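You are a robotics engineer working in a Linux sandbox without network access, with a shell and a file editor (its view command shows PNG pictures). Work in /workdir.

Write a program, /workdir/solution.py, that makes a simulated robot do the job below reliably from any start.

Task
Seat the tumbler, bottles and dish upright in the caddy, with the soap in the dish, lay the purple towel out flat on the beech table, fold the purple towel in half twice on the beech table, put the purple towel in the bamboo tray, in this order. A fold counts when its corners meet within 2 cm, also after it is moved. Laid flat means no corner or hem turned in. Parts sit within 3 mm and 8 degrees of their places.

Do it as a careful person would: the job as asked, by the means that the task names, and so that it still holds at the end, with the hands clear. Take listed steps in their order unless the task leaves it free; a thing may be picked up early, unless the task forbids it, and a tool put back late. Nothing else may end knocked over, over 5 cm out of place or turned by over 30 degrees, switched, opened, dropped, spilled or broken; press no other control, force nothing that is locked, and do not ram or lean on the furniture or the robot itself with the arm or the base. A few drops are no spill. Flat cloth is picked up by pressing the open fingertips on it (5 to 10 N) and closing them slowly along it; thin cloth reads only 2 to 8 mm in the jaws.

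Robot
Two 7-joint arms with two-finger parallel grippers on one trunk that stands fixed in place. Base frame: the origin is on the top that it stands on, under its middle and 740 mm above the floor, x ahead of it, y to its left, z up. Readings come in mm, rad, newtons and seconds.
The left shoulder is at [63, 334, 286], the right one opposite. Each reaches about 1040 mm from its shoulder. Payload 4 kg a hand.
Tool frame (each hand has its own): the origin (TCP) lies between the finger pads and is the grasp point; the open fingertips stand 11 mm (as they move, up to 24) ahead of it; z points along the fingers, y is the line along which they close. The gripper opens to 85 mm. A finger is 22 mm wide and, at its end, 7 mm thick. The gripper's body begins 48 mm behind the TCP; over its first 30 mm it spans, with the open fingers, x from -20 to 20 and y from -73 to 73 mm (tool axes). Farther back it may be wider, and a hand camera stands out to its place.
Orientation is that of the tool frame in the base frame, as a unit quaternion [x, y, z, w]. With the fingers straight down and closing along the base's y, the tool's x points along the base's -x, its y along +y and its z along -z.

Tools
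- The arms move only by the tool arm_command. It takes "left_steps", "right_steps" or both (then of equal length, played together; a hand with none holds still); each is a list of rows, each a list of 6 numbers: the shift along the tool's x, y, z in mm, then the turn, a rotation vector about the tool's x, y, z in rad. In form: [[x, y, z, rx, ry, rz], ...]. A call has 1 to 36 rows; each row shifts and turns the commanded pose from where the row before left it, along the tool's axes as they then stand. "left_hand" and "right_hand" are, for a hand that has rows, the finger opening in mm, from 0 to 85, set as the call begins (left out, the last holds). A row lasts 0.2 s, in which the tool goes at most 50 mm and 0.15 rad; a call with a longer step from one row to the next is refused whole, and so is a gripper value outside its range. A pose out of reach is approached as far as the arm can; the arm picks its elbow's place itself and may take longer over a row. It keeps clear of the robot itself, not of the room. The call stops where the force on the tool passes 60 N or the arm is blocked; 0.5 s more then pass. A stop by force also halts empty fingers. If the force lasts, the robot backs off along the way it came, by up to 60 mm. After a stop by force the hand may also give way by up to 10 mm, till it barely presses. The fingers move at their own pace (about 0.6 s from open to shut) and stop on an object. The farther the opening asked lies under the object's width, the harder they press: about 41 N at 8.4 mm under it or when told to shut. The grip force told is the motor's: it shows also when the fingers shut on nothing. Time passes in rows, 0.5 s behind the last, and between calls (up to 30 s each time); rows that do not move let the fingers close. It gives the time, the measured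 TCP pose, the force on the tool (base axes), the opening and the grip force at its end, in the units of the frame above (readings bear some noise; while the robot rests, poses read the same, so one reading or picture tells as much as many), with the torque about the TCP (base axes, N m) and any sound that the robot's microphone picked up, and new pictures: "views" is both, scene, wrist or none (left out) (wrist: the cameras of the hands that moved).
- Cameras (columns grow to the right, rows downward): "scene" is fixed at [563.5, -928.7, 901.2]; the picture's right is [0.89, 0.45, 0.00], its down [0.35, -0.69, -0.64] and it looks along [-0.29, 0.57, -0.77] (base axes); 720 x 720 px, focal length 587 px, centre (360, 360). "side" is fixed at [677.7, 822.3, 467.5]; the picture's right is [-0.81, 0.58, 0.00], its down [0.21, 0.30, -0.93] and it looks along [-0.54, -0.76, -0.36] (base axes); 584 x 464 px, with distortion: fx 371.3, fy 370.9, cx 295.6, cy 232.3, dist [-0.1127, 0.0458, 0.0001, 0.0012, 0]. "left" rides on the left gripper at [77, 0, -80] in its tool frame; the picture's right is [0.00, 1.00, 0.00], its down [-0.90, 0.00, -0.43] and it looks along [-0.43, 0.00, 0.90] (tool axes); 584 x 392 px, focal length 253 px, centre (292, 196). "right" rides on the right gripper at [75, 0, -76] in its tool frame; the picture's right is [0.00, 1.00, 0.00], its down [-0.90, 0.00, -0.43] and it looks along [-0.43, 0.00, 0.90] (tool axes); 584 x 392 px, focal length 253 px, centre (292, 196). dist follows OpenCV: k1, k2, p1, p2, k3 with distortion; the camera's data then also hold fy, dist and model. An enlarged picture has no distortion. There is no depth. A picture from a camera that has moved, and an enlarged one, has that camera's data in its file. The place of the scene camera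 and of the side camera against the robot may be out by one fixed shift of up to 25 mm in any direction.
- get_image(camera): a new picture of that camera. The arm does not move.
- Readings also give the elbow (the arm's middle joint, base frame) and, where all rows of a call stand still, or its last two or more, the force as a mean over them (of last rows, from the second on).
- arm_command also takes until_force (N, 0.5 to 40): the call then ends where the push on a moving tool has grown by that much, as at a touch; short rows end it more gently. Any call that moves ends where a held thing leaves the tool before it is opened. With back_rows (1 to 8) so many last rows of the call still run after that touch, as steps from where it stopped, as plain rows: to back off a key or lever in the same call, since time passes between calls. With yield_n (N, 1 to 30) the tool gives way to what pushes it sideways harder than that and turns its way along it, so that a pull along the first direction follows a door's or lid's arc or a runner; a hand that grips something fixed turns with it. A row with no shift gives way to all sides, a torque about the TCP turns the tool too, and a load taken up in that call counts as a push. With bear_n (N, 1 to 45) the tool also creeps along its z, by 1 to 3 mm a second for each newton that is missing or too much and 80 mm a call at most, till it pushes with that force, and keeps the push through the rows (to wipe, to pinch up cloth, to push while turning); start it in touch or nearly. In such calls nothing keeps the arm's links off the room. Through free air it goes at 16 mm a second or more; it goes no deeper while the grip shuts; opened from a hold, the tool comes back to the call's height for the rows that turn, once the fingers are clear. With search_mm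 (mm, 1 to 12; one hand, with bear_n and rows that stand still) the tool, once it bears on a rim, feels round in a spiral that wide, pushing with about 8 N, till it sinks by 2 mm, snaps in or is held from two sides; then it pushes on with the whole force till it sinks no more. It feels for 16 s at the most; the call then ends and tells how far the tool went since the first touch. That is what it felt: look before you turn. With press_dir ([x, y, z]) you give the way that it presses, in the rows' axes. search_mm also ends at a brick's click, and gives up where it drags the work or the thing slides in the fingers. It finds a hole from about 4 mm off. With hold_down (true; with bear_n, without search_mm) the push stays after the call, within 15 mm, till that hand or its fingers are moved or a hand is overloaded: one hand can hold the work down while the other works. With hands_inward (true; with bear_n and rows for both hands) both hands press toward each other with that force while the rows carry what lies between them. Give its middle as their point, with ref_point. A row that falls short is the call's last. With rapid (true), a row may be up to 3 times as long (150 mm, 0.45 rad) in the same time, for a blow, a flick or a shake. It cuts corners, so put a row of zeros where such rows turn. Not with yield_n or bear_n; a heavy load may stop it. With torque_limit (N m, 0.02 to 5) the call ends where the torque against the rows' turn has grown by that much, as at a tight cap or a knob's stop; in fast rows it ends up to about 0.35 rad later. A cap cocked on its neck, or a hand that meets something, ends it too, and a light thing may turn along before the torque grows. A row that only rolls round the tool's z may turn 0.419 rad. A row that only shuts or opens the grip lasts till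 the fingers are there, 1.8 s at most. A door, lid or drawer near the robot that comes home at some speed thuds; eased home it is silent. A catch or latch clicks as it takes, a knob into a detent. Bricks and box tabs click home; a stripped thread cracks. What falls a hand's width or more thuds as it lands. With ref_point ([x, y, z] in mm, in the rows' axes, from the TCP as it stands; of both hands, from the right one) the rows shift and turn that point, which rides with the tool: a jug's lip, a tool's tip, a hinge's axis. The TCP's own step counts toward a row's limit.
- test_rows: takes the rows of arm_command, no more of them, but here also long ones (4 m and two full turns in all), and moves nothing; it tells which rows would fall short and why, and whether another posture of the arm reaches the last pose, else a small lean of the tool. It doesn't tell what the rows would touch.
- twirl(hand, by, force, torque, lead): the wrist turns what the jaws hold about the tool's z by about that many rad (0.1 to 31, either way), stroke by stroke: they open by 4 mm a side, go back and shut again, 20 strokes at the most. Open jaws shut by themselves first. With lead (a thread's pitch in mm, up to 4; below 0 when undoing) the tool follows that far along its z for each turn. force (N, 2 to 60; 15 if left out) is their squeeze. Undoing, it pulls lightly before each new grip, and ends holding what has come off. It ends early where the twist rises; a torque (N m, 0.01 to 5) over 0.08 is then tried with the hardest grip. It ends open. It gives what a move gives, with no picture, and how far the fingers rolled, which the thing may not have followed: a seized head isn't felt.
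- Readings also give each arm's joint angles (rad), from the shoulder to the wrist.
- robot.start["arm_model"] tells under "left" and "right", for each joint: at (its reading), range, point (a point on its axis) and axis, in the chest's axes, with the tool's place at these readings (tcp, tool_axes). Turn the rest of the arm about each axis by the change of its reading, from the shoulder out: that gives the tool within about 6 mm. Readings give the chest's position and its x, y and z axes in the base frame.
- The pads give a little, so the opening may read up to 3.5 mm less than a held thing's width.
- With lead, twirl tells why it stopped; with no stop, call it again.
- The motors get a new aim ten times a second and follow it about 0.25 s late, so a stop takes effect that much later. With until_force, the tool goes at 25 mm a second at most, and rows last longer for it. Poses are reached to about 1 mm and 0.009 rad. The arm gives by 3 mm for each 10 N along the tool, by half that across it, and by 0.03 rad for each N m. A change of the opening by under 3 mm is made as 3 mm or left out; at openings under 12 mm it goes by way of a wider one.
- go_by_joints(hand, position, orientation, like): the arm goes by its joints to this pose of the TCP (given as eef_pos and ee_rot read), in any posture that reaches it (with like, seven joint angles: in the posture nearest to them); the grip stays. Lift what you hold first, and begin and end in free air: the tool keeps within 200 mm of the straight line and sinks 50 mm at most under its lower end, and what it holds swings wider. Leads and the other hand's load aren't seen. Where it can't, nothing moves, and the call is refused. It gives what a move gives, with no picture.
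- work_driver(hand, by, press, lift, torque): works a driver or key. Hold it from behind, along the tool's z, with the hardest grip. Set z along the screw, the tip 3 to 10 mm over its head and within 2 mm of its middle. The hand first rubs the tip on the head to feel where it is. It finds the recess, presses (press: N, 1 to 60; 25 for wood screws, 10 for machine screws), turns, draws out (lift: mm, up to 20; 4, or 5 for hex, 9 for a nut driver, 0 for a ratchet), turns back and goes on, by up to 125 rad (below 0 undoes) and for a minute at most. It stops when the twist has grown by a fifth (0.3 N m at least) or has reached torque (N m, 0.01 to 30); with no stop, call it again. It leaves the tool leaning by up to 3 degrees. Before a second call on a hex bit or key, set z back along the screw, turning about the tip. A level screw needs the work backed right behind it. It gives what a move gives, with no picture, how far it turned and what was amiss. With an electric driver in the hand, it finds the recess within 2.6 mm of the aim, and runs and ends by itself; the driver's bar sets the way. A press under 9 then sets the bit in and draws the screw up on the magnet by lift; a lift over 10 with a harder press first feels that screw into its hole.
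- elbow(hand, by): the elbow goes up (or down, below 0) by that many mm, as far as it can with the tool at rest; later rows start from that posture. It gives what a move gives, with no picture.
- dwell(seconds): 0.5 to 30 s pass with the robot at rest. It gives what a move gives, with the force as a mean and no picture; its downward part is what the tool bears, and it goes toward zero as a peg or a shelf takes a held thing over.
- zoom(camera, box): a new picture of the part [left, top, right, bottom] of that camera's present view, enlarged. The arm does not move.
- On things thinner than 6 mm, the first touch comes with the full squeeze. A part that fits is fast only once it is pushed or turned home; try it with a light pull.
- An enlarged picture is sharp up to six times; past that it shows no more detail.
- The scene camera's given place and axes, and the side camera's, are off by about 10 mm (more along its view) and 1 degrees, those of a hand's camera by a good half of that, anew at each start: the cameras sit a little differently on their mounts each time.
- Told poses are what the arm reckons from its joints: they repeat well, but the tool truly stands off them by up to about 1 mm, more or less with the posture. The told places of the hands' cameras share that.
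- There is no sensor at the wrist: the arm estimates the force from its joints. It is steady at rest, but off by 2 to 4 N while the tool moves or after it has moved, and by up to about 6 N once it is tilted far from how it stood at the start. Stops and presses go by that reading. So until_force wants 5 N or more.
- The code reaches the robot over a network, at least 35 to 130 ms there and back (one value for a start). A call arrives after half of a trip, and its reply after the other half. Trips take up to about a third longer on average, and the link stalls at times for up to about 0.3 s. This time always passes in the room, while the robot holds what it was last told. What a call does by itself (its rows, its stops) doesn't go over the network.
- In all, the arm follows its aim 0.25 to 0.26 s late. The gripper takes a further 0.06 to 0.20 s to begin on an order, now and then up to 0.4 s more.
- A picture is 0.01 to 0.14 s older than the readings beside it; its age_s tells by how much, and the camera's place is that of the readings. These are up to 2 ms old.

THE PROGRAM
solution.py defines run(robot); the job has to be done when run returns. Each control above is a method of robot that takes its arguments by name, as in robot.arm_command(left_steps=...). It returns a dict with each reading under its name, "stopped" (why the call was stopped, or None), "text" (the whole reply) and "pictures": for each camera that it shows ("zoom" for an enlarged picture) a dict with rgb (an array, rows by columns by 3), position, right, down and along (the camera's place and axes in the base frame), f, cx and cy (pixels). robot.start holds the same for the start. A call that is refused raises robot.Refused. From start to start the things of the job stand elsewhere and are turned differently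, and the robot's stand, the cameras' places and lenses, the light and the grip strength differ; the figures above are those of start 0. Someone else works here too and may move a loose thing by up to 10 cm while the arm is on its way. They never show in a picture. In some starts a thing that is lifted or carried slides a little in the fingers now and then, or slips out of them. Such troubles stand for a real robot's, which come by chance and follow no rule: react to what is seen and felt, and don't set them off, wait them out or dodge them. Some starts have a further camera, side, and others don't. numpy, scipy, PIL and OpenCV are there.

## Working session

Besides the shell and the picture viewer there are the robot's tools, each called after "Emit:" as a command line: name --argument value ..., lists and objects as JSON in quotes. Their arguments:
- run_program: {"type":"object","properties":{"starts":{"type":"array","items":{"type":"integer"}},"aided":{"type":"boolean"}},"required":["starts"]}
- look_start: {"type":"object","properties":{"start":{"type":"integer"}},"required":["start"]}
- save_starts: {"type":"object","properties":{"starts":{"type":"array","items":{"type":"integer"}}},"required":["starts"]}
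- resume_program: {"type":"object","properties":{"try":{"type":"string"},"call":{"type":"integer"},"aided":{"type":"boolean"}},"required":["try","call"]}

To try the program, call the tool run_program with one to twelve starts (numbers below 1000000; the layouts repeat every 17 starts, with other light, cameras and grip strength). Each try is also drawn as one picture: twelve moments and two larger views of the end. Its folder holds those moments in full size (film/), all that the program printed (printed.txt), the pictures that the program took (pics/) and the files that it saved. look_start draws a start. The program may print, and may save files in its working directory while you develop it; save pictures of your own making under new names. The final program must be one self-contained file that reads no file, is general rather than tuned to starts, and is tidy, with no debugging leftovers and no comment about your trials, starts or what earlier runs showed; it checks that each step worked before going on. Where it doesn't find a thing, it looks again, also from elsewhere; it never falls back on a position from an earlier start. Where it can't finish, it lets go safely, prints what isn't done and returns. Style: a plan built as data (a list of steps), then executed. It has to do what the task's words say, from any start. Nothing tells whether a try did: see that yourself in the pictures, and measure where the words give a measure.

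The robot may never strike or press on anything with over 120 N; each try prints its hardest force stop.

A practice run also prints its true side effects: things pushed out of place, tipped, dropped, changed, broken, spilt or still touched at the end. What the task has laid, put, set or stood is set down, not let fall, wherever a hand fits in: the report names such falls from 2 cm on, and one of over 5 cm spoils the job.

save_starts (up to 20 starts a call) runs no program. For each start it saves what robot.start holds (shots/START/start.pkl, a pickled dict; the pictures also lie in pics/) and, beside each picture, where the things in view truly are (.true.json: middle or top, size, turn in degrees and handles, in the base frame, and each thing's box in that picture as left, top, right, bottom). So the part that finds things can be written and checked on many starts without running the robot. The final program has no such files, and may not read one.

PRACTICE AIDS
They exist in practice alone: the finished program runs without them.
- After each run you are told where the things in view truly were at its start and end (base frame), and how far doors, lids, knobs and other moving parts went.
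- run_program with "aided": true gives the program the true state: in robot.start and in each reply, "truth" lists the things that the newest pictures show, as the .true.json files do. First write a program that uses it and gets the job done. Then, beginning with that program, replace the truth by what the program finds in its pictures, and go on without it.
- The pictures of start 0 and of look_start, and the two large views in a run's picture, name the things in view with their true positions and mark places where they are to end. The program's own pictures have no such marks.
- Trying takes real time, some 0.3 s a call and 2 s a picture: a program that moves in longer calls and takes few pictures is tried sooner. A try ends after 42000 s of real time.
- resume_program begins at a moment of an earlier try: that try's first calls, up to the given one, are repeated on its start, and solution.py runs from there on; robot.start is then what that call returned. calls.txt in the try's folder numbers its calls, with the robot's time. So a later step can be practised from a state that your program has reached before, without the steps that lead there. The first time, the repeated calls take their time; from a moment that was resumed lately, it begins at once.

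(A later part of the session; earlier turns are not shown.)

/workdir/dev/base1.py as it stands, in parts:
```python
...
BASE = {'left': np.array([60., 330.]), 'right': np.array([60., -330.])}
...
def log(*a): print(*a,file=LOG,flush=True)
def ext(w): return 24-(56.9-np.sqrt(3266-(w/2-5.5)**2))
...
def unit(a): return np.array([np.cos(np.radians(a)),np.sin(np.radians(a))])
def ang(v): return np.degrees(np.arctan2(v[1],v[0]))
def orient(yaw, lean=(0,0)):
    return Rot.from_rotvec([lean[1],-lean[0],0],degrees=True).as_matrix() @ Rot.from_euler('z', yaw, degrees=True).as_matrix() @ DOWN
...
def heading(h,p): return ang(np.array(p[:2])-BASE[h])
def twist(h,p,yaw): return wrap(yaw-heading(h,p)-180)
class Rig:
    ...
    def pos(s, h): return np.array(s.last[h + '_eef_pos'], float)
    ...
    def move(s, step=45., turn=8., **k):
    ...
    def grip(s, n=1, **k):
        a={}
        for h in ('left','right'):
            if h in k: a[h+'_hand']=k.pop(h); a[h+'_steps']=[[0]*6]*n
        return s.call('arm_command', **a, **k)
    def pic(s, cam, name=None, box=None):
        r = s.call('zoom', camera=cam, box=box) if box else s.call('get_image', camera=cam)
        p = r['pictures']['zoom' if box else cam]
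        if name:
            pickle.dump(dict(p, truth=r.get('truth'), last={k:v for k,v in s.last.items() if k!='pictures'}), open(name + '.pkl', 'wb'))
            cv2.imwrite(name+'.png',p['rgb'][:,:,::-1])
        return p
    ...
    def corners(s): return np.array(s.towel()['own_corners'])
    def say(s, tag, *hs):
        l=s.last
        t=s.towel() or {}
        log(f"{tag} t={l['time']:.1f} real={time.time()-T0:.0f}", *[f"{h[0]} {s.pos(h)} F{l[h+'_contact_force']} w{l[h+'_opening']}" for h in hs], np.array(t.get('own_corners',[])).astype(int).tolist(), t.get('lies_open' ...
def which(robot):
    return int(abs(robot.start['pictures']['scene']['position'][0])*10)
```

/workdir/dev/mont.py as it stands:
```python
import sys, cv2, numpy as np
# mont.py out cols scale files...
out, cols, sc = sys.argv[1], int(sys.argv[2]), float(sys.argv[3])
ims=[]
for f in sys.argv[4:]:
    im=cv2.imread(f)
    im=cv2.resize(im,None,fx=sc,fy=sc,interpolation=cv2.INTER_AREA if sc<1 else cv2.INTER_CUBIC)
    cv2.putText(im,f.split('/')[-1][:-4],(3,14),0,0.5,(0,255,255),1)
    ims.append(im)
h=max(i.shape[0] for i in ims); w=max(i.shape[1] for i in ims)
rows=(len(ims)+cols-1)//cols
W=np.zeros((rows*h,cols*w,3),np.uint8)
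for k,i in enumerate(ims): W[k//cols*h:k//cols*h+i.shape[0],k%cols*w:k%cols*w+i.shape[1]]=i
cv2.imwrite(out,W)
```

```bash
cd /workdir; for s in 0 2 5; do echo == $s; grep -v '^STOP stopped in row . (.* hand): the force on the tool changed' runs/005_start$s/log.txt | cut -c1-230 | awk '/^(touch|shut)/{print $1,$2,$3,$4,$5,$6,$7,$8,$9,$10,$11,$12,$13;next}{print}'; done; F=""; for s in 0 1 2 3 5 6; do for n in b_tip c_pinch e_tip j_ears; do F="$F runs/005_start$s/$n.png"; done; done; python3 dev/mont.py /tmp/a.png 4 0.65 $F
```

```text
== 0
touch t=7.6 real=46 l [ 195.2 -141.3 37.5] F[-0.6, -1.3, 3.9] w60.5 [[408,
shut t=10.2 real=91 l [ 194.6 -142.2 39.7] F[1.2, 0.1, 6.8] w7.1 [[409,
hang t=13.8 real=147 l [ 342.  -170.1  637. ] F[-3.8, -2.5, -3.2] w5.3 [[411, -189, 163], [378, -264, 468], [355, -198, 616], [352, -142, 184]] 0.07
tip t=21.7 real=248 l [338.9 119.8 276. ] F[-3.5, -3.6, -1.9] w4.8 [[463, -146, 16], [354, 56, 88], [356, 106, 245], [358, -115, 3]] 0.26
touch t=25.2 real=291 r [ 451.3 -119.6 26. ] F[1.1, -0.4, 2.1] w39.6
shut t=26.8 real=313 r [ 451.4 -119.6 27.1] F[0.3, -0.3, 7.7] w3.2 [[463,
hang t=33.2 real=410 r [341.   19.9 660.3] F[-1.3, -2.4, -2.3] w2.8 [[359, 4, 648], [285, 151, 260], [422, 101, 149], [371, 35, 399]] 0.1
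tip t=39.8 real=498 r [ 338.5 -260.   311. ] F[1.5, -0.1, -2.3] w2.8 [[353, -284, 309], [248, -105, 3], [421, 111, 8], [372, -306, 40]] 0.32
touch t=43.9 real=547 l [414.9 81.6 29. ] F[-0.9, -1.9, 2.6] w40.0 [[353,
shut t=46.1 real=581 l [415.5 81.8 27.9] F[0.2, 0.4, 6.6] w0.0 [[353, -284,
STOP stopped in row 3 (left hand): the held thing left the tool; the commanded pose is now the measured one
diag t=47.5 real=607 l [414.8  82.3  94.6] F[-0.2, -2.8, 0.5] w0.0 r [ 338.6 -260.   310.9] F[1.5, -0.1, -2.3] w2.8 [[353, -284, 309], [246, -102, 3], [423, 117, 3], [372, -306, 40]] 0.32
stretch t=50.0 real=639 l [329.7 164.  399.8] F[1.1, -2.0, -0.4] w0.0 r [ 329.4 -303.3  400.6] F[1.1, -1.6, -2.2] w2.8 [[344, -327, 399], [202, -202, 3], [446, -42, 3], [383, -296, 120]] 0.26
stretch t=51.0 real=651 l [330.6 171.3 400.2] F[-0.6, -1.2, -1.1] w0.0 r [ 330.2 -312.1  399.9] F[1.8, -1.4, -2.3] w2.8 [[344, -336, 398], [203, -203, 3], [445, -42, 3], [382, -308, 119]] 0.27
stretch t=51.8 real=660 l [330.4 179.7 399.9] F[2.1, -2.5, 0.1] w0.0 r [ 329.9 -318.2  399.7] F[0.1, -0.4, -1.4] w2.8 [[344, -342, 398], [203, -208, 3], [444, -45, 3], [385, -309, 119]] 0.27
diag t=51.8 real=663 l [330.4 179.7 399.9] F[2.1, -2.5, 0.1] w0.0 r [ 329.9 -318.2  399.7] F[0.1, -0.4, -1.4] w2.8 [[344, -342, 398], [204, -210, 3], [444, -45, 3], [381, -313, 118]] 0.28
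STOP stopped in row 2 (right hand): the arm was blocked (upper arm on something outside); the commanded pose is now the measured one
ears t=53.7 real=688 l [320.7 178.9 402. ] F[-0.7, 0.6, -0.3] w0.0 r [ 334.4 -319.   399.6] F[1.7, 0.0, -0.4] w2.8 [[349, -343, 398], [202, -216, 3], [444, -53, 3], [396, -303, 120]] 0.27
SHORT left [419.9 179.7 256.4] [500.  179.5 140.   77.5   0.    0. ] 0 rad)
left joints allow a turn about the tool's z of: [1.571, -5.585]
right joints allow a turn about the tool's z of: [6.283, -1.745]
chest position: [-0.1, -0.0, 285.8]
chest axes: [[1.0, 0.0, 0.0], [0.0, 1.0, 0.0], [0.0, 0.0, 1.0]]
hardest press of base, trunk or arm so far: 38 N
stops so far: 1
SHORT right [ 419.1 -273.   227.9] [ 500.  -230.    60.   295.2   38.5    9.8] 0 rad)
left joints allow a turn about the tool's z of: [1.571, -5.585]
right joints allow a turn about the tool's z of: [6.283, -1.745]
chest position: [-0.1, -0.0, 285.8]
chest axes: [[1.0, 0.0, 0.0], [0.0, 1.0, 0.0], [0.0, 0.0, 1.0]]
hardest press of base, trunk or arm so far: 38 N
stops so far: 1
ears t=65.8 real=787 l [419.8 179.7 256.6] F[-0.6, -0.4, 1.2] w0.0 r [ 329.7 -150.8  300.3] F[0.8, 0.3, -1.2] w60.5 [[472, -303, 34], [202, -216, 3], [444, -54, 3], [413, -299, 38]] 0.29
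== 2
touch t=8.2 real=51 l [300.2 -60.1 26.1] F[0.1, -0.4, 3.9] w60.4 [[408, -120,
shut t=14.0 real=151 l [301.5 -60.8 29.8] F[3.2, -0.6, 7.2] w7.9 [[408, -120,
SHORT left [ 341.6 -174.9  636. ] [ 340.  -170.   640.    89.8   29.3  -52.4]  85.1
right_grip_force: 0.0
right_joint angles: [-0.065, 0.119, 0.227, 1.758, -0.028, 1.269, -0.229]
right_elbow: [111.1, -338.9, 703.1]
left joints allow a turn about the tool's z of: [2.443, -3.491]
chest position: [-0.1, -0.1, 285.9]
chest axes: [[1.0, 0.0, 0.0], [0.0, 1.0, 0.0], [0.0, 0.0, 1.0]]
hang t=17.6 real=216 l [ 341.6 -174.9  636. ] F[2.0, -0.7, -0.9] w7.3 [[323, -249, 326], [338, -164, 344], [418, -223, 497], [371, -271, 437]] 0.12
SHORT left [342.5  13.3 190. ] [340.  120.  114.   89.8  32.  -24. ] : 85.1
right_grip_force: 0.0
right_joint angles: [-0.065, 0.119, 0.227, 1.758, -0.028, 1.267, -0.229]
right_elbow: [111.1, -338.9, 703.1]
left joints allow a turn about the tool's z of: [4.538, -1.92]
chest position: [-0.1, -0.1, 285.9]
chest axes: [[1.0, 0.0, 0.0], [0.0, 1.0, 0.0], [0.0, 0.0, 1.0]]
tip t=31.0 real=431 l [342.2  13.2 189.9] F[1.1, -0.5, -1.2] w7.3 [[318, -216, 10], [334, -112, 3], [392, -23, 28], [386, -89, 3]] 0.2
touch t=34.3 real=481 r [ 321.3 -187.3 28.2] F[-0.2, -1.2, 5.1] w39.6 [[319,
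shut t=35.7 real=503 r [ 320.7 -187.2 29.5] F[-0.8, -1.8, 6.1] w4.0 [[322,
hang t=42.4 real=606 r [339.3  20.2 660. ] F[-2.1, -3.9, 1.4] w4.0 [[357, 12, 631], [410, 31, 206], [327, 83, 132], [312, 52, 455]] 0.09
tip t=48.4 real=679 r [ 340.4 -259.2  327.8] F[-1.0, -0.7, 2.3] w4.0 [[354, -286, 308], [401, -89, 4], [316, 92, 3], [293, -304, 117]] 0.23
touch t=51.8 real=715 l [317.9 64.9 29.7] F[-0.2, 0.9, 3.0] w40.3 [[354, -286,
shut t=53.1 real=732 l [317.2 64.3 30.3] F[-1.7, 2.0, 6.9] w3.3 [[354, -286,
diag t=55.6 real=769 l [329.6 165.2 398.1] F[0.6, -0.6, -0.5] w2.6 r [ 330.1 -303.9  399.8] F[0.7, -0.1, 1.1] w4.0 [[330, -332, 375], [338, 77, 99], [349, 205, 359], [310, -205, 161]] 0.23
stretch t=56.6 real=778 l [330.4 170.9 399.8] F[1.8, -1.4, 0.3] w2.6 r [ 330.1 -312.6  400. ] F[0.8, -0.3, 1.7] w4.0 [[330, -340, 374], [340, 73, 104], [349, 211, 359], [322, -205, 163]] 0.23
stretch t=57.4 real=787 l [329.3 180.9 400.3] F[1.4, -1.8, 0.1] w2.6 r [ 329.7 -319.4  400. ] F[0.7, 0.0, 1.5] w4.0 [[329, -346, 373], [346, 72, 110], [344, 221, 357], [316, -199, 168]] 0.22
stretch t=58.2 real=795 l [330.5 187.4 400.1] F[1.1, -2.7, 0.9] w2.6 r [ 329.7 -328.2  399.6] F[-0.3, -0.2, 2.6] w4.0 [[329, -354, 373], [345, 68, 114], [340, 227, 353], [320, -197, 172]] 0.18
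diag t=58.2 real=798 l [330.5 187.4 400.1] F[1.1, -2.7, 0.9] w2.6 r [ 329.7 -328.2  399.6] F[-0.3, -0.2, 2.6] w4.0 [[329, -354, 373], [337, 69, 113], [339, 227, 353], [316, -196, 173]] 0.18
ears t=61.5 real=839 l [499.6 189.3 140.1] F[0.9, -2.2, -0.6] w2.6 r [ 499.8 -328.9  139.8] F[-0.4, -0.9, 0.3] w4.0 [[499, -355, 113], [309, 66, 3], [499, 228, 90], [383, -193, 10]] 0.44
ears t=66.8 real=897 l [500.  188.6 140.4] F[1.1, -1.4, -0.1] w2.6 r [ 330.1 -149.5  300.2] F[0.2, -0.6, 1.5] w59.7 [[487, -319, 3], [307, 68, 3], [502, 229, 91], [389, -180, 10]] 0.49
== 5
touch t=8.0 real=52 l [ 370. -190.8 30.7] F[-2.0, -1.9, 4.8] w60.4 [[408,
shut t=10.5 real=96 l [ 369.1 -191.9 34.4] F[-2.2, -0.9, 7.6] w11.2 [[417,
hang t=13.8 real=156 l [ 340.2 -167.4  635.6] F[-0.9, -1.0, 1.5] w9.5 [[406, -165, 587], [428, -114, 276], [353, -178, 164], [314, -197, 381]] 0.12
tip t=21.7 real=264 l [340.4 119.  275.3] F[-1.3, -0.9, 0.0] w9.5 [[407, 148, 235], [390, 66, 3], [370, -127, 3], [326, 68, 34]] 0.22
touch t=24.9 real=305 r [367.3 -98.6 26.1] F[-0.6, -2.2, 4.8] w40.5 [[407, 148,
shut t=27.5 real=340 r [368.4 -98.3 28. ] F[2.3, -0.8, 7.6] w4.4 [[407,
hang t=33.2 real=425 r [341.4  19.4 661. ] F[-0.2, -3.6, -0.5] w4.4 [[406, 87, 136], [326, 59, 404], [358, 10, 630], [297, 39, 234]] 0.1
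tip t=39.8 real=507 r [ 339.2 -261.5  324.2] F[0.3, -1.8, 1.0] w4.4 [[404, 81, 3], [330, -275, 50], [352, -290, 304], [355, -110, 5]] 0.35
touch t=43.8 real=555 l [399.4 52.6 28.4] F[-3.0, 1.2, 3.7] w40.0 [[403, 81,
shut t=45.2 real=577 l [399.5 51.9 30.2] F[-3.3, -2.1, 6.3] w4.4 [[396, 76,
diag t=47.9 real=622 l [331.5 161.5 397.4] F[-2.8, -4.1, -0.1] w4.4 r [ 330.6 -301.7  400.6] F[-1.3, 1.2, 1.5] w4.4 [[350, 209, 345], [351, -223, 121], [330, -333, 384], [346, 109, 174]] 0.23
stretch t=48.9 real=631 l [329.8 170.4 399.7] F[-3.2, -3.7, -1.5] w4.4 r [ 329.3 -309.9  399.4] F[-0.3, -0.8, -0.7] w4.4 [[346, 218, 347], [351, -220, 123], [329, -341, 383], [337, 106, 180]] 0.2
stretch t=49.7 real=641 l [330.4 177.7 400.6] F[-1.1, -3.0, -0.9] w4.4 r [ 330.6 -318.2  400.1] F[-0.3, -0.7, -0.3] w4.4 [[344, 225, 348], [353, -216, 129], [330, -349, 384], [350, 102, 187]] 0.18
stretch t=50.5 real=650 l [329.7 185.9 400.2] F[-3.6, -2.9, -1.2] w4.4 r [ 329.5 -325.8  399.6] F[0.2, -0.4, 1.6] w4.4 [[344, 232, 347], [344, -211, 134], [329, -357, 383], [339, 99, 192]] 0.16
diag t=50.5 real=653 l [329.7 185.9 400.2] F[-3.6, -2.9, -1.2] w4.4 r [ 329.5 -325.8  399.6] F[0.2, -0.4, 1.6] w4.4 [[346, 232, 346], [345, -211, 134], [329, -357, 383], [341, 99, 192]] 0.16
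ears t=53.5 real=693 l [499.3 186.2 138.8] F[-3.4, -1.7, -0.2] w4.4 r [ 500.8 -326.1  140.5] F[-1.4, 0.9, 1.4] w4.4 [[517, 231, 85], [342, -202, 10], [500, -358, 124], [395, 95, 3]] 0.35
ears t=58.6 real=764 l [500.1 185.5 140.5] F[-4.3, -1.6, -0.7] w4.4 r [ 329.5 -150.1  299.4] F[-0.4, 0.0, 2.0] w60.0 [[515, 235, 91], [352, -192, 10], [468, -271, 30], [385, 108, 3]] 0.39
```

View /tmp/a.png

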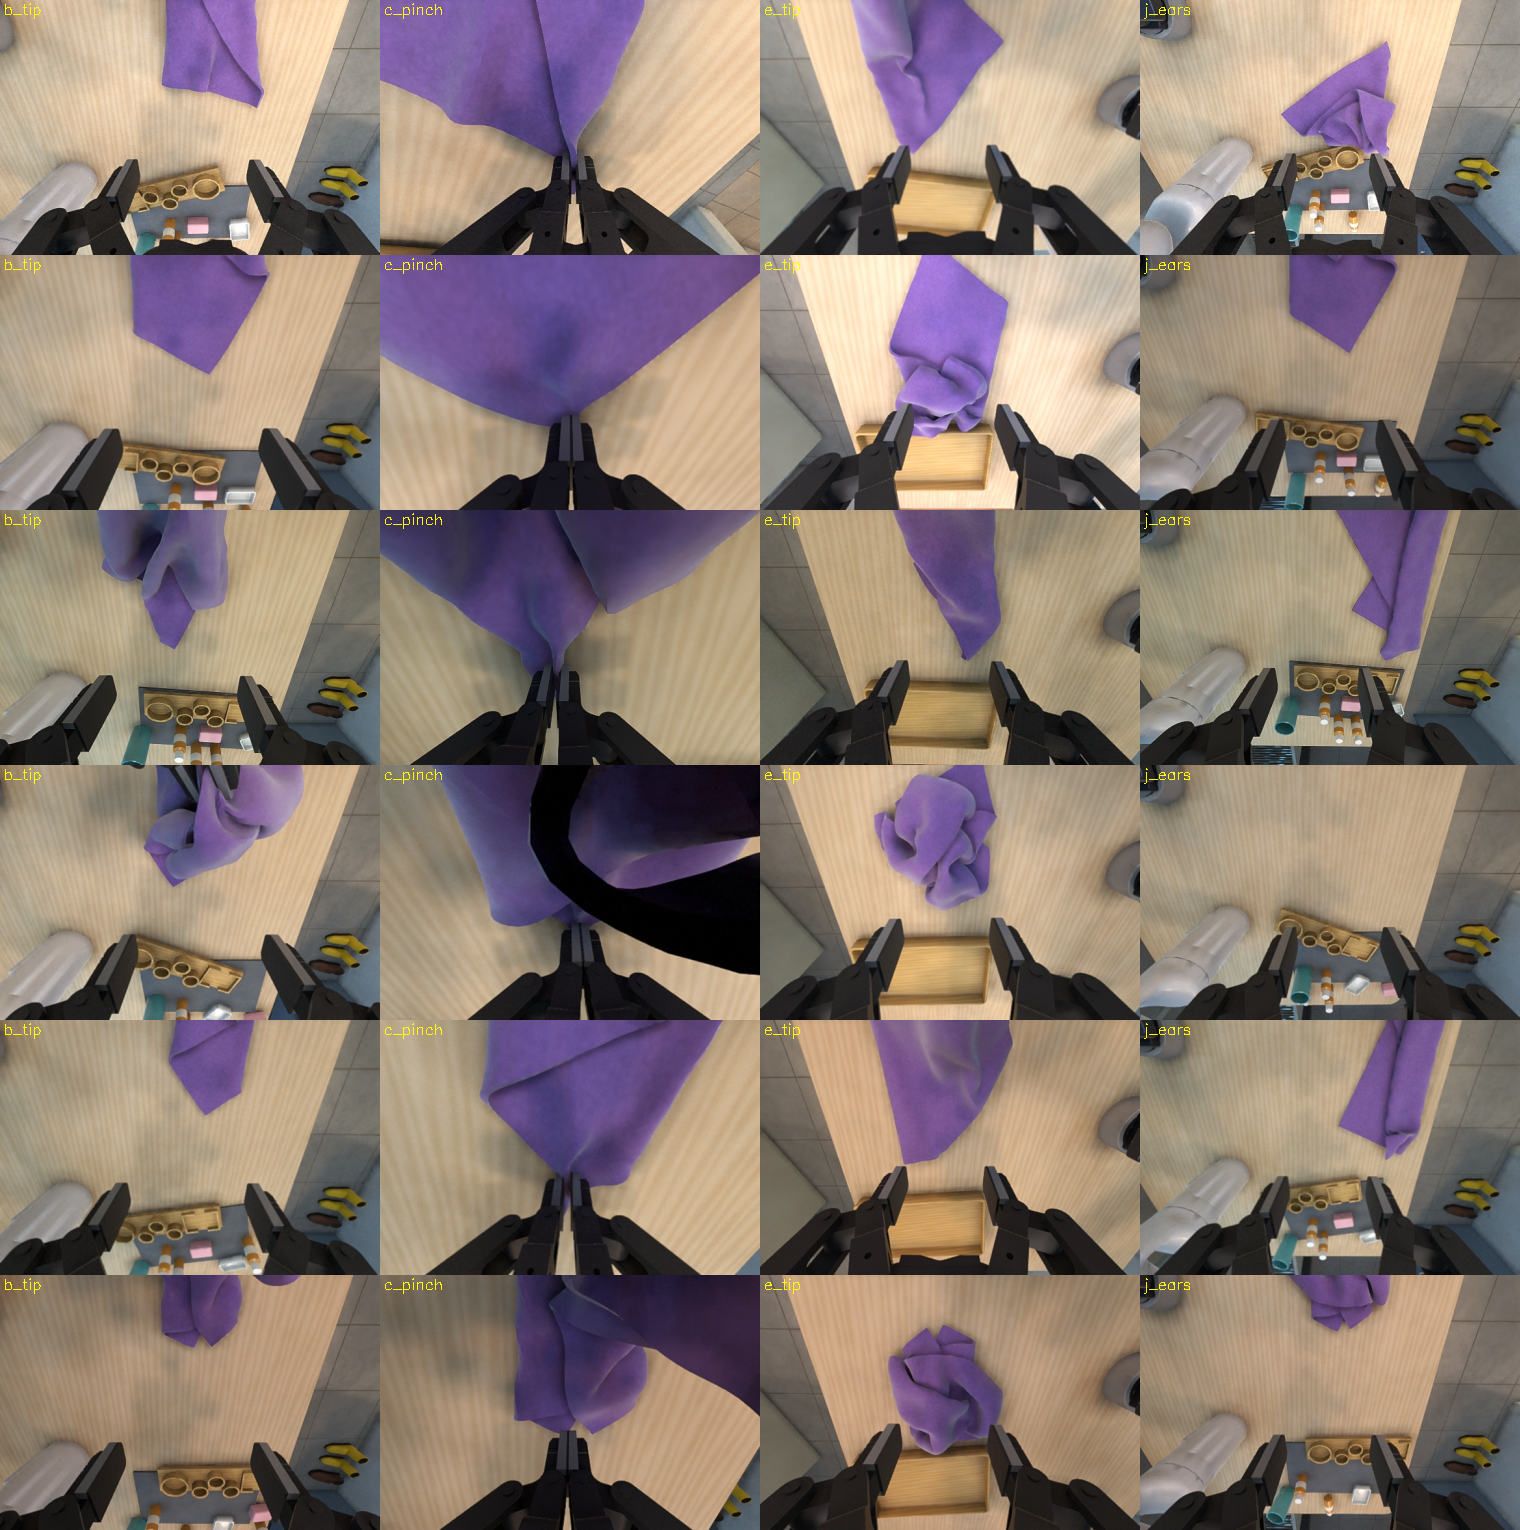

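```bash
cd /workdir; for s in 1 3 6; do echo == $s; grep -v '^STOP stopped in row . (.* hand): the force on the tool changed' runs/005_start$s/log.txt | grep -E '^(STOP|SHORT|touch|shut|hang|tip)' | cut -c1-170 | head -12; done; python3 - <<'EOF'
import pickle,numpy as np
for s in (0,2,5):
  for n in ['a_hang','b_tip','c_pinch','d_hang','e_tip','g_diag','i_ears']:
    l=pickle.load(open(f'runs/005_start{s}/{n}.pkl','rb'))['last']
    print(s,n,*[(np.round(l[h+'_joint angles'],2).tolist(),np.array(l[h+'_elbow']).astype(int).tolist()) for h in ('left','right')])
EOF
python3 dev/mont.py /tmp/a.png 3 0.7 runs/005_start0/i_ears.png runs/005_start2/h_diag.png runs/005_start2/i_ears.png  runs/005_start5/h_diag.png runs/005_start5/i_ears.png runs/005_start3/d_hang.png
```

```text
== 1
touch t=8.0 real=52 l [ 400.2 -100.3   25.9] F[0.0, -0.3, 2.5] w60.4 [[408, -120, 3], [247, -200, 3], [180, -142, 14], [438, -71, 2]] 0.25
shut t=10.5 real=95 l [ 401.1 -101.1   30.2] F[2.1, -1.2, 7.2] w7.9 [[417, -126, 3], [247, -200, 3], [181, -142, 14], [419, -74, 2]] 0.25
SHORT left [ 341.1 -173.3  635. ] [ 340.  -170.   640.    89.8   29.3  -52.4] g: 85.2
hang t=13.8 real=156 l [ 341.1 -173.3  635. ] F[0.4, -0.5, -5.1] w7.2 [[404, -240, 442], [368, -204, 164], [376, -178, 224], [382, -185, 605]] 0.11
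tip t=21.6 real=279 l [339.1 119.6 276. ] F[0.7, 0.2, -0.8] w7.2 [[370, 22, 63], [375, -172, 3], [370, -49, 3], [381, 126, 243]] 0.29
touch t=24.8 real=329 r [ 372.1 -144.5   26.5] F[0.9, -1.0, 0.9] w40.8 [[370, 22, 63], [375, -172, 3], [370, -49, 3], [381, 126, 244]] 0.29
shut t=27.4 real=375 r [ 372.3 -143.7   27.8] F[-0.9, -1.8, 7.4] w0.0 [[370, 16, 64], [379, -176, 3], [369, -49, 3], [381, 126, 244]] 0.27
hang t=33.3 real=445 r [339.1  21.5 659.4] F[2.2, 0.0, -3.2] w0.0 [[349, 12, 14], [374, -175, 3], [370, -49, 3], [409, 148, 6]] 0.35
tip t=39.2 real=471 r [ 340.  -260.1  456.7] F[1.1, 1.0, 1.3] w0.0 [[349, 12, 14], [374, -175, 3], [370, -49, 3], [409, 148, 6]] 0.35
touch t=44.9 real=495 l [ 364.3 -201.    22.4] F[-0.2, -0.2, 0.5] w40.0 [[349, 12, 14], [374, -175, 3], [370, -49, 3], [409, 148, 6]] 0.35
shut t=46.9 real=506 l [ 364.8 -201.5   23.8] F[-0.7, 1.1, 6.8] w0.0 [[349, 12, 14], [374, -175, 3], [370, -49, 3], [409, 148, 6]] 0.35
== 3
touch t=7.9 real=62 l [ 300.2 -130.7   42.6] F[2.0, -2.0, 4.4] w60.5 [[408, -120, 3], [247, -201, 3], [181, -144, 14], [438, -67, 4]] 0.25
shut t=10.0 real=112 l [ 301.4 -130.9   46.6] F[1.1, -2.5, 7.0] w13.2 [[407, -120, 3], [246, -201, 3], [195, -134, 17], [436, -87, 6]] 0.22
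hang t=13.5 real=181 l [ 339.6 -172.3  635.6] F[1.4, -1.1, -0.1] w12.0 [[357, -261, 535], [314, -183, 377], [339, -144, 404], [431, -235, 533]] 0.16
SHORT left [342.6 -20.6 163.1] [340.  120.   63.   90.2  32.  -24. ] ng: 85.2
tip t=25.9 real=398 l [342.6 -20.8 163.3] F[1.9, 0.1, -0.3] w12.0 [[375, -113, 52], [301, -175, 7], [345, -67, 4], [437, -64, 50]] 0.21
touch t=28.9 real=451 r [ 309.2 -147.9   26.7] F[-0.2, -1.3, 3.3] w40.8 [[389, -101, 47], [299, -171, 6], [345, -66, 3], [438, -67, 54]] 0.21
shut t=31.1 real=491 r [ 309.8 -147.5   27.7] F[-0.1, -1.8, 6.8] w0.0 [[390, -99, 47], [298, -174, 5], [345, -66, 3], [439, -66, 56]] 0.2
STOP stopped in row 3 (right hand): the held thing left the tool; the commanded pose is now the measured one
hang t=36.8 real=547 r [338.4  19.5 660.9] F[4.9, 0.6, -0.6] w0.0 [[371, -125, 9], [296, -170, 7], [346, -66, 2], [435, -74, 3]] 0.22
tip t=42.1 real=570 r [ 338.2 -259.9  457.1] F[4.3, -1.4, 0.3] w0.0 [[371, -125, 9], [296, -170, 7], [346, -66, 2], [435, -74, 3]] 0.22
SHORT left [345.2 -95.8  41.5] [344.9 -94.   34.4  87.7   0.    0. ] ight_grip_force: 29.9
touch t=45.0 real=605 l [345.4 -96.6  43.8] F[1.5, 0.0, 7.0] w40.5 [[372, -124, 10], [296, -171, 7], [346, -66, 2], [436, -74, 3]] 0.22
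== 6
touch t=7.8 real=49 l [ 250.5 -190.6   31.3] F[-1.2, 0.9, 3.4] w60.8 [[409, -126, 3], [247, -199, 3], [180, -142, 11], [431, -62, 5]] 0.25
shut t=11.2 real=108 l [ 251.8 -191.9   36.2] F[0.7, 0.5, 6.9] w10.5 [[409, -133, 3], [251, -192, 9], [191, -161, 9], [433, -66, 4]] 0.25
SHORT left [ 340.2 -166.6  634.8] [ 340.  -170.   640.    90.1   29.3  -52.4] : 85.2
hang t=14.5 real=162 l [ 340.2 -166.6  634.8] F[-0.6, 0.9, -2.7] w9.5 [[403, -187, 328], [352, -189, 621], [300, -186, 575], [358, -129, 292]] 0.12
SHORT left [341.7  40.5 205.6] [340.  120.  148.   90.3  32.  -24. ] g: 85.2
tip t=27.1 real=389 l [341.5  39.5 205. ] F[0.0, 1.1, -0.7] w9.5 [[378, -86, 3], [355, 25, 184], [298, 36, 143], [348, -87, 5]] 0.17
STOP stopped in row 5 (right hand): the force on the tool passed its limit at 60 N (the readings are from after the stop) (hand on the other arm); the comm
touch t=30.3 real=443 r [347.6 -57.6  82.7] F[0.4, -1.3, 0.4] w39.5 [[377, -84, 3], [357, 36, 172], [300, 46, 132], [347, -86, 5]] 0.18
shut t=31.5 real=460 r [347.8 -57.6  80.7] F[0.1, -1.4, 1.0] w0.0 [[376, -84, 3], [356, 37, 171], [299, 47, 132], [347, -86, 5]] 0.19
hang t=38.3 real=529 r [339.   20.3 660.7] F[0.3, -5.0, -0.1] w0.0 [[373, -82, 3], [395, -45, 26], [261, 44, 3], [347, -86, 5]] 0.25
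tip t=44.4 real=554 r [ 340.3 -260.   456.5] F[-0.6, -0.9, 0.4] w0.0 [[373, -82, 3], [395, -45, 26], [261, 44, 3], [347, -86, 5]] 0.25
touch t=48.8 real=572 l [ 367.4 -109.7   22.5] F[-0.6, -0.1, 1.5] w40.0 [[373, -82, 3], [395, -45, 26], [261, 44, 3], [347, -86, 5]] 0.25
0 a_hang ([1.19, 0.01, 0.14, 1.29, -0.02, 0.81, 0.53], [66, 329, 707]) ([-0.13, 0.12, 0.15, 1.75, -0.02, 1.27, -0.24], [111, -342, 703])
0 b_tip ([0.96, -0.28, 0.24, 2.44, 0.38, 0.28, 0.54], [0, 426, 691]) ([0.3, 0.22, -0.38, 1.94, 0.1, 1.01, 0.84], [146, -309, 697])
0 c_pinch ([0.96, -0.28, 0.24, 2.44, 0.38, 0.28, 0.54], [0, 426, 691]) ([0.28, 0.75, -0.31, 1.86, 0.38, 0.59, 1.18], [335, -257, 595])
0 d_hang ([1.13, 0.15, 1.14, 1.8, -0.14, 1.28, 1.62], [98, 271, 700]) ([0.08, -0.3, -0.44, 1.42, -0.48, 1.0, 1.48], [-66, -346, 687])
0 e_tip ([1.48, 0.51, 0.9, 1.65, -0.43, 1.19, 1.09], [86, 120, 650]) ([0.05, -0.52, -0.08, 2.42, -0.22, 0.56, 2.03], [-148, -345, 651])
0 g_diag ([1.08, 0.65, 0.71, 1.88, -0.56, 0.83, 1.71], [186, 106, 619]) ([0.05, -0.52, -0.08, 2.42, -0.22, 0.56, 2.03], [-148, -345, 651])
0 i_ears ([1.44, -0.08, 0.84, 1.61, 0.06, 1.59, 1.2], [64, 360, 706]) ([0.09, -0.59, 0.18, 2.15, -0.14, 0.92, 2.15], [-171, -357, 635])
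2 a_hang ([0.93, 0.03, -0.13, 1.26, 0.01, 0.82, 0.51], [71, 323, 706]) ([-0.06, 0.12, 0.23, 1.76, -0.03, 1.27, -0.23], [111, -338, 703])
2 b_tip ([-0.13, 0.76, -1.52, 2.52, 2.05, 0.99, -1.23], [342, 380, 594]) ([0.36, 0.21, -0.31, 1.94, 0.08, 1.01, 0.87], [143, -305, 698])
2 c_pinch ([-0.13, 0.76, -1.52, 2.52, 2.05, 0.99, -1.23], [342, 380, 594]) ([0.4, 0.56, -0.12, 2.35, 0.26, 0.24, 0.71], [266, -248, 642])
2 d_hang ([-0.81, 0.84, -1.88, 1.75, 0.79, 1.67, 0.46], [262, 563, 571]) ([0.28, -0.28, -0.34, 1.42, -0.36, 0.97, 0.85], [-53, -368, 688])
2 e_tip ([0.17, 0.84, -1.4, 1.6, 0.84, 1.43, -0.07], [368, 289, 570]) ([0.2, -0.53, -0.01, 2.38, -0.06, 0.6, 1.29], [-147, -377, 648])
2 g_diag ([-0.53, 0.61, -1.92, 1.54, 0.58, 1.8, 0.2], [256, 460, 634]) ([0.18, -0.11, 0.08, 1.66, 0.0, 1.58, 1.36], [18, -343, 704])
2 i_ears ([-0.4, 1.06, -1.44, 1.68, 1.07, 1.4, 0.29], [391, 481, 495]) ([0.09, 0.5, 0.13, 1.78, -0.08, 0.86, 1.54], [261, -318, 654])
5 a_hang ([1.1, 0.0, 0.05, 1.3, -0.01, 0.8, 0.52], [64, 332, 707]) ([-0.42, 0.13, -0.18, 1.75, 0.02, 1.26, -0.29], [106, -357, 702])
5 b_tip ([0.89, -0.26, 0.19, 2.45, 0.32, 0.26, 0.59], [-3, 419, 692]) ([0.06, 0.26, -0.68, 1.93, 0.19, 1.02, 0.74], [163, -329, 693])
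5 c_pinch ([0.89, -0.26, 0.19, 2.45, 0.32, 0.26, 0.59], [-3, 419, 692]) ([0.34, 0.7, -0.42, 2.06, 0.57, 0.5, 0.5], [315, -247, 611])
5 d_hang ([1.0, 0.12, 0.98, 1.8, -0.11, 1.27, 1.58], [98, 286, 702]) ([-0.0, -0.31, -0.47, 1.42, -0.55, 1.02, 1.21], [-72, -336, 685])
5 e_tip ([1.41, 0.48, 0.78, 1.65, -0.36, 1.16, 1.03], [98, 135, 656]) ([-0.02, -0.54, -0.09, 2.38, -0.27, 0.61, 1.77], [-155, -332, 647])
5 g_diag ([1.29, -0.0, 0.74, 1.57, 0.01, 1.58, 1.2], [67, 329, 706]) ([-0.09, -0.1, -0.17, 1.65, -0.01, 1.59, 1.61], [17, -330, 703])
5 i_ears ([0.79, 0.63, 0.74, 1.72, -0.49, 0.99, 1.88], [241, 156, 624]) ([-0.07, 0.51, -0.11, 1.78, 0.07, 0.86, 1.61], [262, -349, 654])
```

View /tmp/a.png

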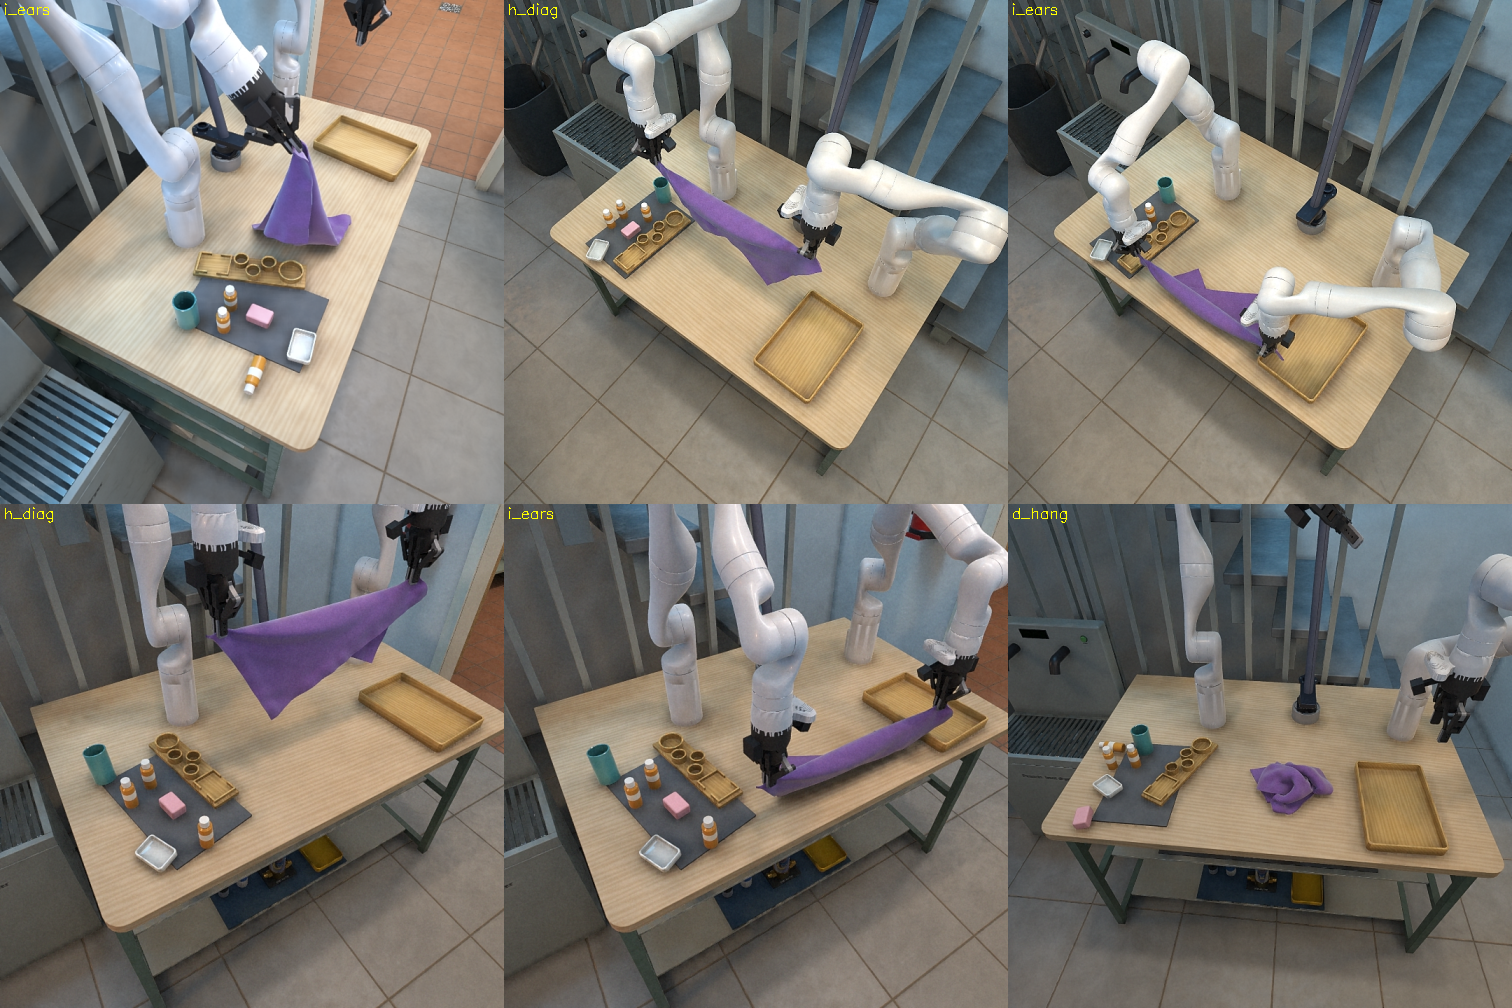

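```bash
cd /workdir
cat >> dev/base1.py <<'EOF'
def slack(h,p,lean):
    z=orient(0,lean)[:,2]; w=np.array(p)-309.5*z-np.r_[BASE[h],286]
    r=np.hypot(*w[:2]); d=np.linalg.norm(w); u=w[:2]/r
    dd=np.clip(d,110,734)
    a=np.arctan2(r,w[2])-np.arccos((420.8**2+dd**2-314.3**2)/(2*420.8*dd))
    e=420.8*np.r_[np.sin(a)*u,np.cos(a)]
    j6=np.degrees(np.arccos((w-e)@z/np.linalg.norm(w-e)))
    return min(d-265,715-d,(110-j6)*3,60+e[0]+80,r-70)
def lean_for(h,p,want=0):
    u=unit(heading(h,p))
    for t in sorted(range(-45,91,3),key=lambda t:abs(t-want)):
        if slack(h,p,t*u)>0: return t*u
    log('NO LEAN',h,p); return want*u
def at(h,p,yaw=None,want=0): return (p,yaw,lean_for(h,p,want))
def best_yaw(h,p,a):
    return min((a,a+180),key=lambda y:abs(twist(h,p,y)))
def purple(rgb):
    l=np.log(cv2.GaussianBlur(rgb,(0,0),0.8).astype(np.float32)+8)
    return (l[...,0]+l[...,2]-2*l[...,1]>0.35)&(l[...,2]>l[...,0])
def ground(p,uv,z=4):
    uv=np.atleast_2d(uv).astype(float)+0.5
    d=p['along']+np.outer((uv[:,0]-p['cx'])/p['f'],p['right'])+np.outer((uv[:,1]-p['cy'])/p['f'],p['down'])
    return p['position']+d*((z-p['position'][2])/d[:,2])[:,None]
EOF
cat dev/base1.py > solution.py; cat >> solution.py <<'EOF'
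def pinch(g,h,xy,a,w,f=8,steps=(0,),top=8,pre=True):
    y=best_yaw(h,xy,a)
    g.move(**{h:[((*xy,80),y,(0,0)),((*xy,ext(w)+top),y,(0,0))],h+'_hand':w})
    t=g.last['time']
    if pre: g.grip(**{h:w},n=1,bear_n=f)
    s=f"bear {g.last['time']-t:.1f}s z-ext {g.pos(h)[2]-ext(w):.1f} F{g.last[h+'_contact_force'][2]}"; t=g.last['time']
    for v in steps: g.grip(**{h:v*w},n=1,bear_n=f)
    log('   ',s,f"shut {g.last['time']-t:.1f}s z {g.pos(h)[2]:.1f} F{g.last[h+'_contact_force'][2]} w {g.last[h+'_opening']}")
def run(robot):
    g = Rig(robot)
    k=[5635,11558,8997,10946,9846,10753].index(which(robot))
    g.move(right=((400,-420,300),200,(0,0)),left=((400,-100,150),90,(0,0)))
    pinch(g,'left',(400,-100),90,w=60,top=20)
    g.move(left=[((400,-100,200),),at('left',(360,-130,520))]); g.pic('scene'); g.say('hang','left')
    c=g.corners(); i=c[:,2].argmin(); z=520-c[i,2]
    g.move(left=[at('left',(360,-130,z+10)),at('left',(360,230,z-290))],step=35)
    # w, inset, turn, force, steps
    T=[[(40,28,0,8,(0,)),(50,35,0,8,(0,)),(60,42,0,8,(0,)),(70,50,0,8,(0,)),(50,45,0,8,(0,)),(40,40,0,8,(0,))],
       [(50,35,0,8,(.66,.33,0)),(60,42,0,8,(.66,.33,0)),(40,30,0,8,(.5,0)),(60,35,0,8,(0,)),(50,35,0,12,(0,)),(60,42,0,5,(0,))],
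       [(50,40,90,8,(0,)),(60,30,90,8,(0,)),(60,45,90,8,(0,)),(70,25,90,8,(0,)),(50,25,90,8,(0,)),(40,35,90,8,(0,))],
       [(50,40,45,8,(0,)),(60,45,45,8,(0,)),(40,35,45,8,(0,)),(60,32,45,8,(0,)),(50,40,-45,8,(0,)),(60,45,-45,8,(0,))],
       [(85,55,0,8,(0,)),(85,40,0,8,(0,)),(70,40,0,8,(0,)),(60,42,0,8,(0,)),(50,35,0,8,(0,)),(45,32,0,8,(0,))],
       [(60,42,0,12,(0,)),(50,35,0,15,(0,)),(40,30,0,12,(0,)),(60,50,0,8,(0,)),(55,40,0,8,(0,)),(55,40,0,8,(0,))]][k]
    def look(n):
        c=g.corners()[i]
        g.move(right=((c[0],c[1]-10,130),270,(0,0)),right_hand=85)
        p=g.pic('right',n); c=g.corners()[i]
        q=ground(p,np.argwhere(purple(p['rgb']))[::3,::-1])[:,:2]-c[:2]
        r=np.hypot(*q.T); q=q[(r>40)&(r<60)]; d=q.mean(0); return c,d/np.linalg.norm(d)
    g.pic('scene')
    c,d=look('s0')
    for j,(w,ins,turn,f,steps) in enumerate(T):
        log(j,T[j],'corner',c,'dir',round(ang(d)))
        xy=c[:2]+ins*d
        pinch(g,'right',xy,ang(d)+turn,w,f,steps)
        g.move(right=((*(xy+30*d),130),),step=30)
        g.pic('right',f'u{j}')
        log('    up w',g.last['right_opening'],'corner-tcp',g.corners()[i]-g.pos('right'))
        g.move(right=[((*xy,50),),((*xy,30),)],step=30)
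        g.move(right=((*xy,ext(w)+5),),right_hand=w)
        g.grip(right=w)
        c2,d=look(f's{j+1}'); log('    moved',c2-c, g.last['time']); c=c2
EOF
```

```text
(no output)
```

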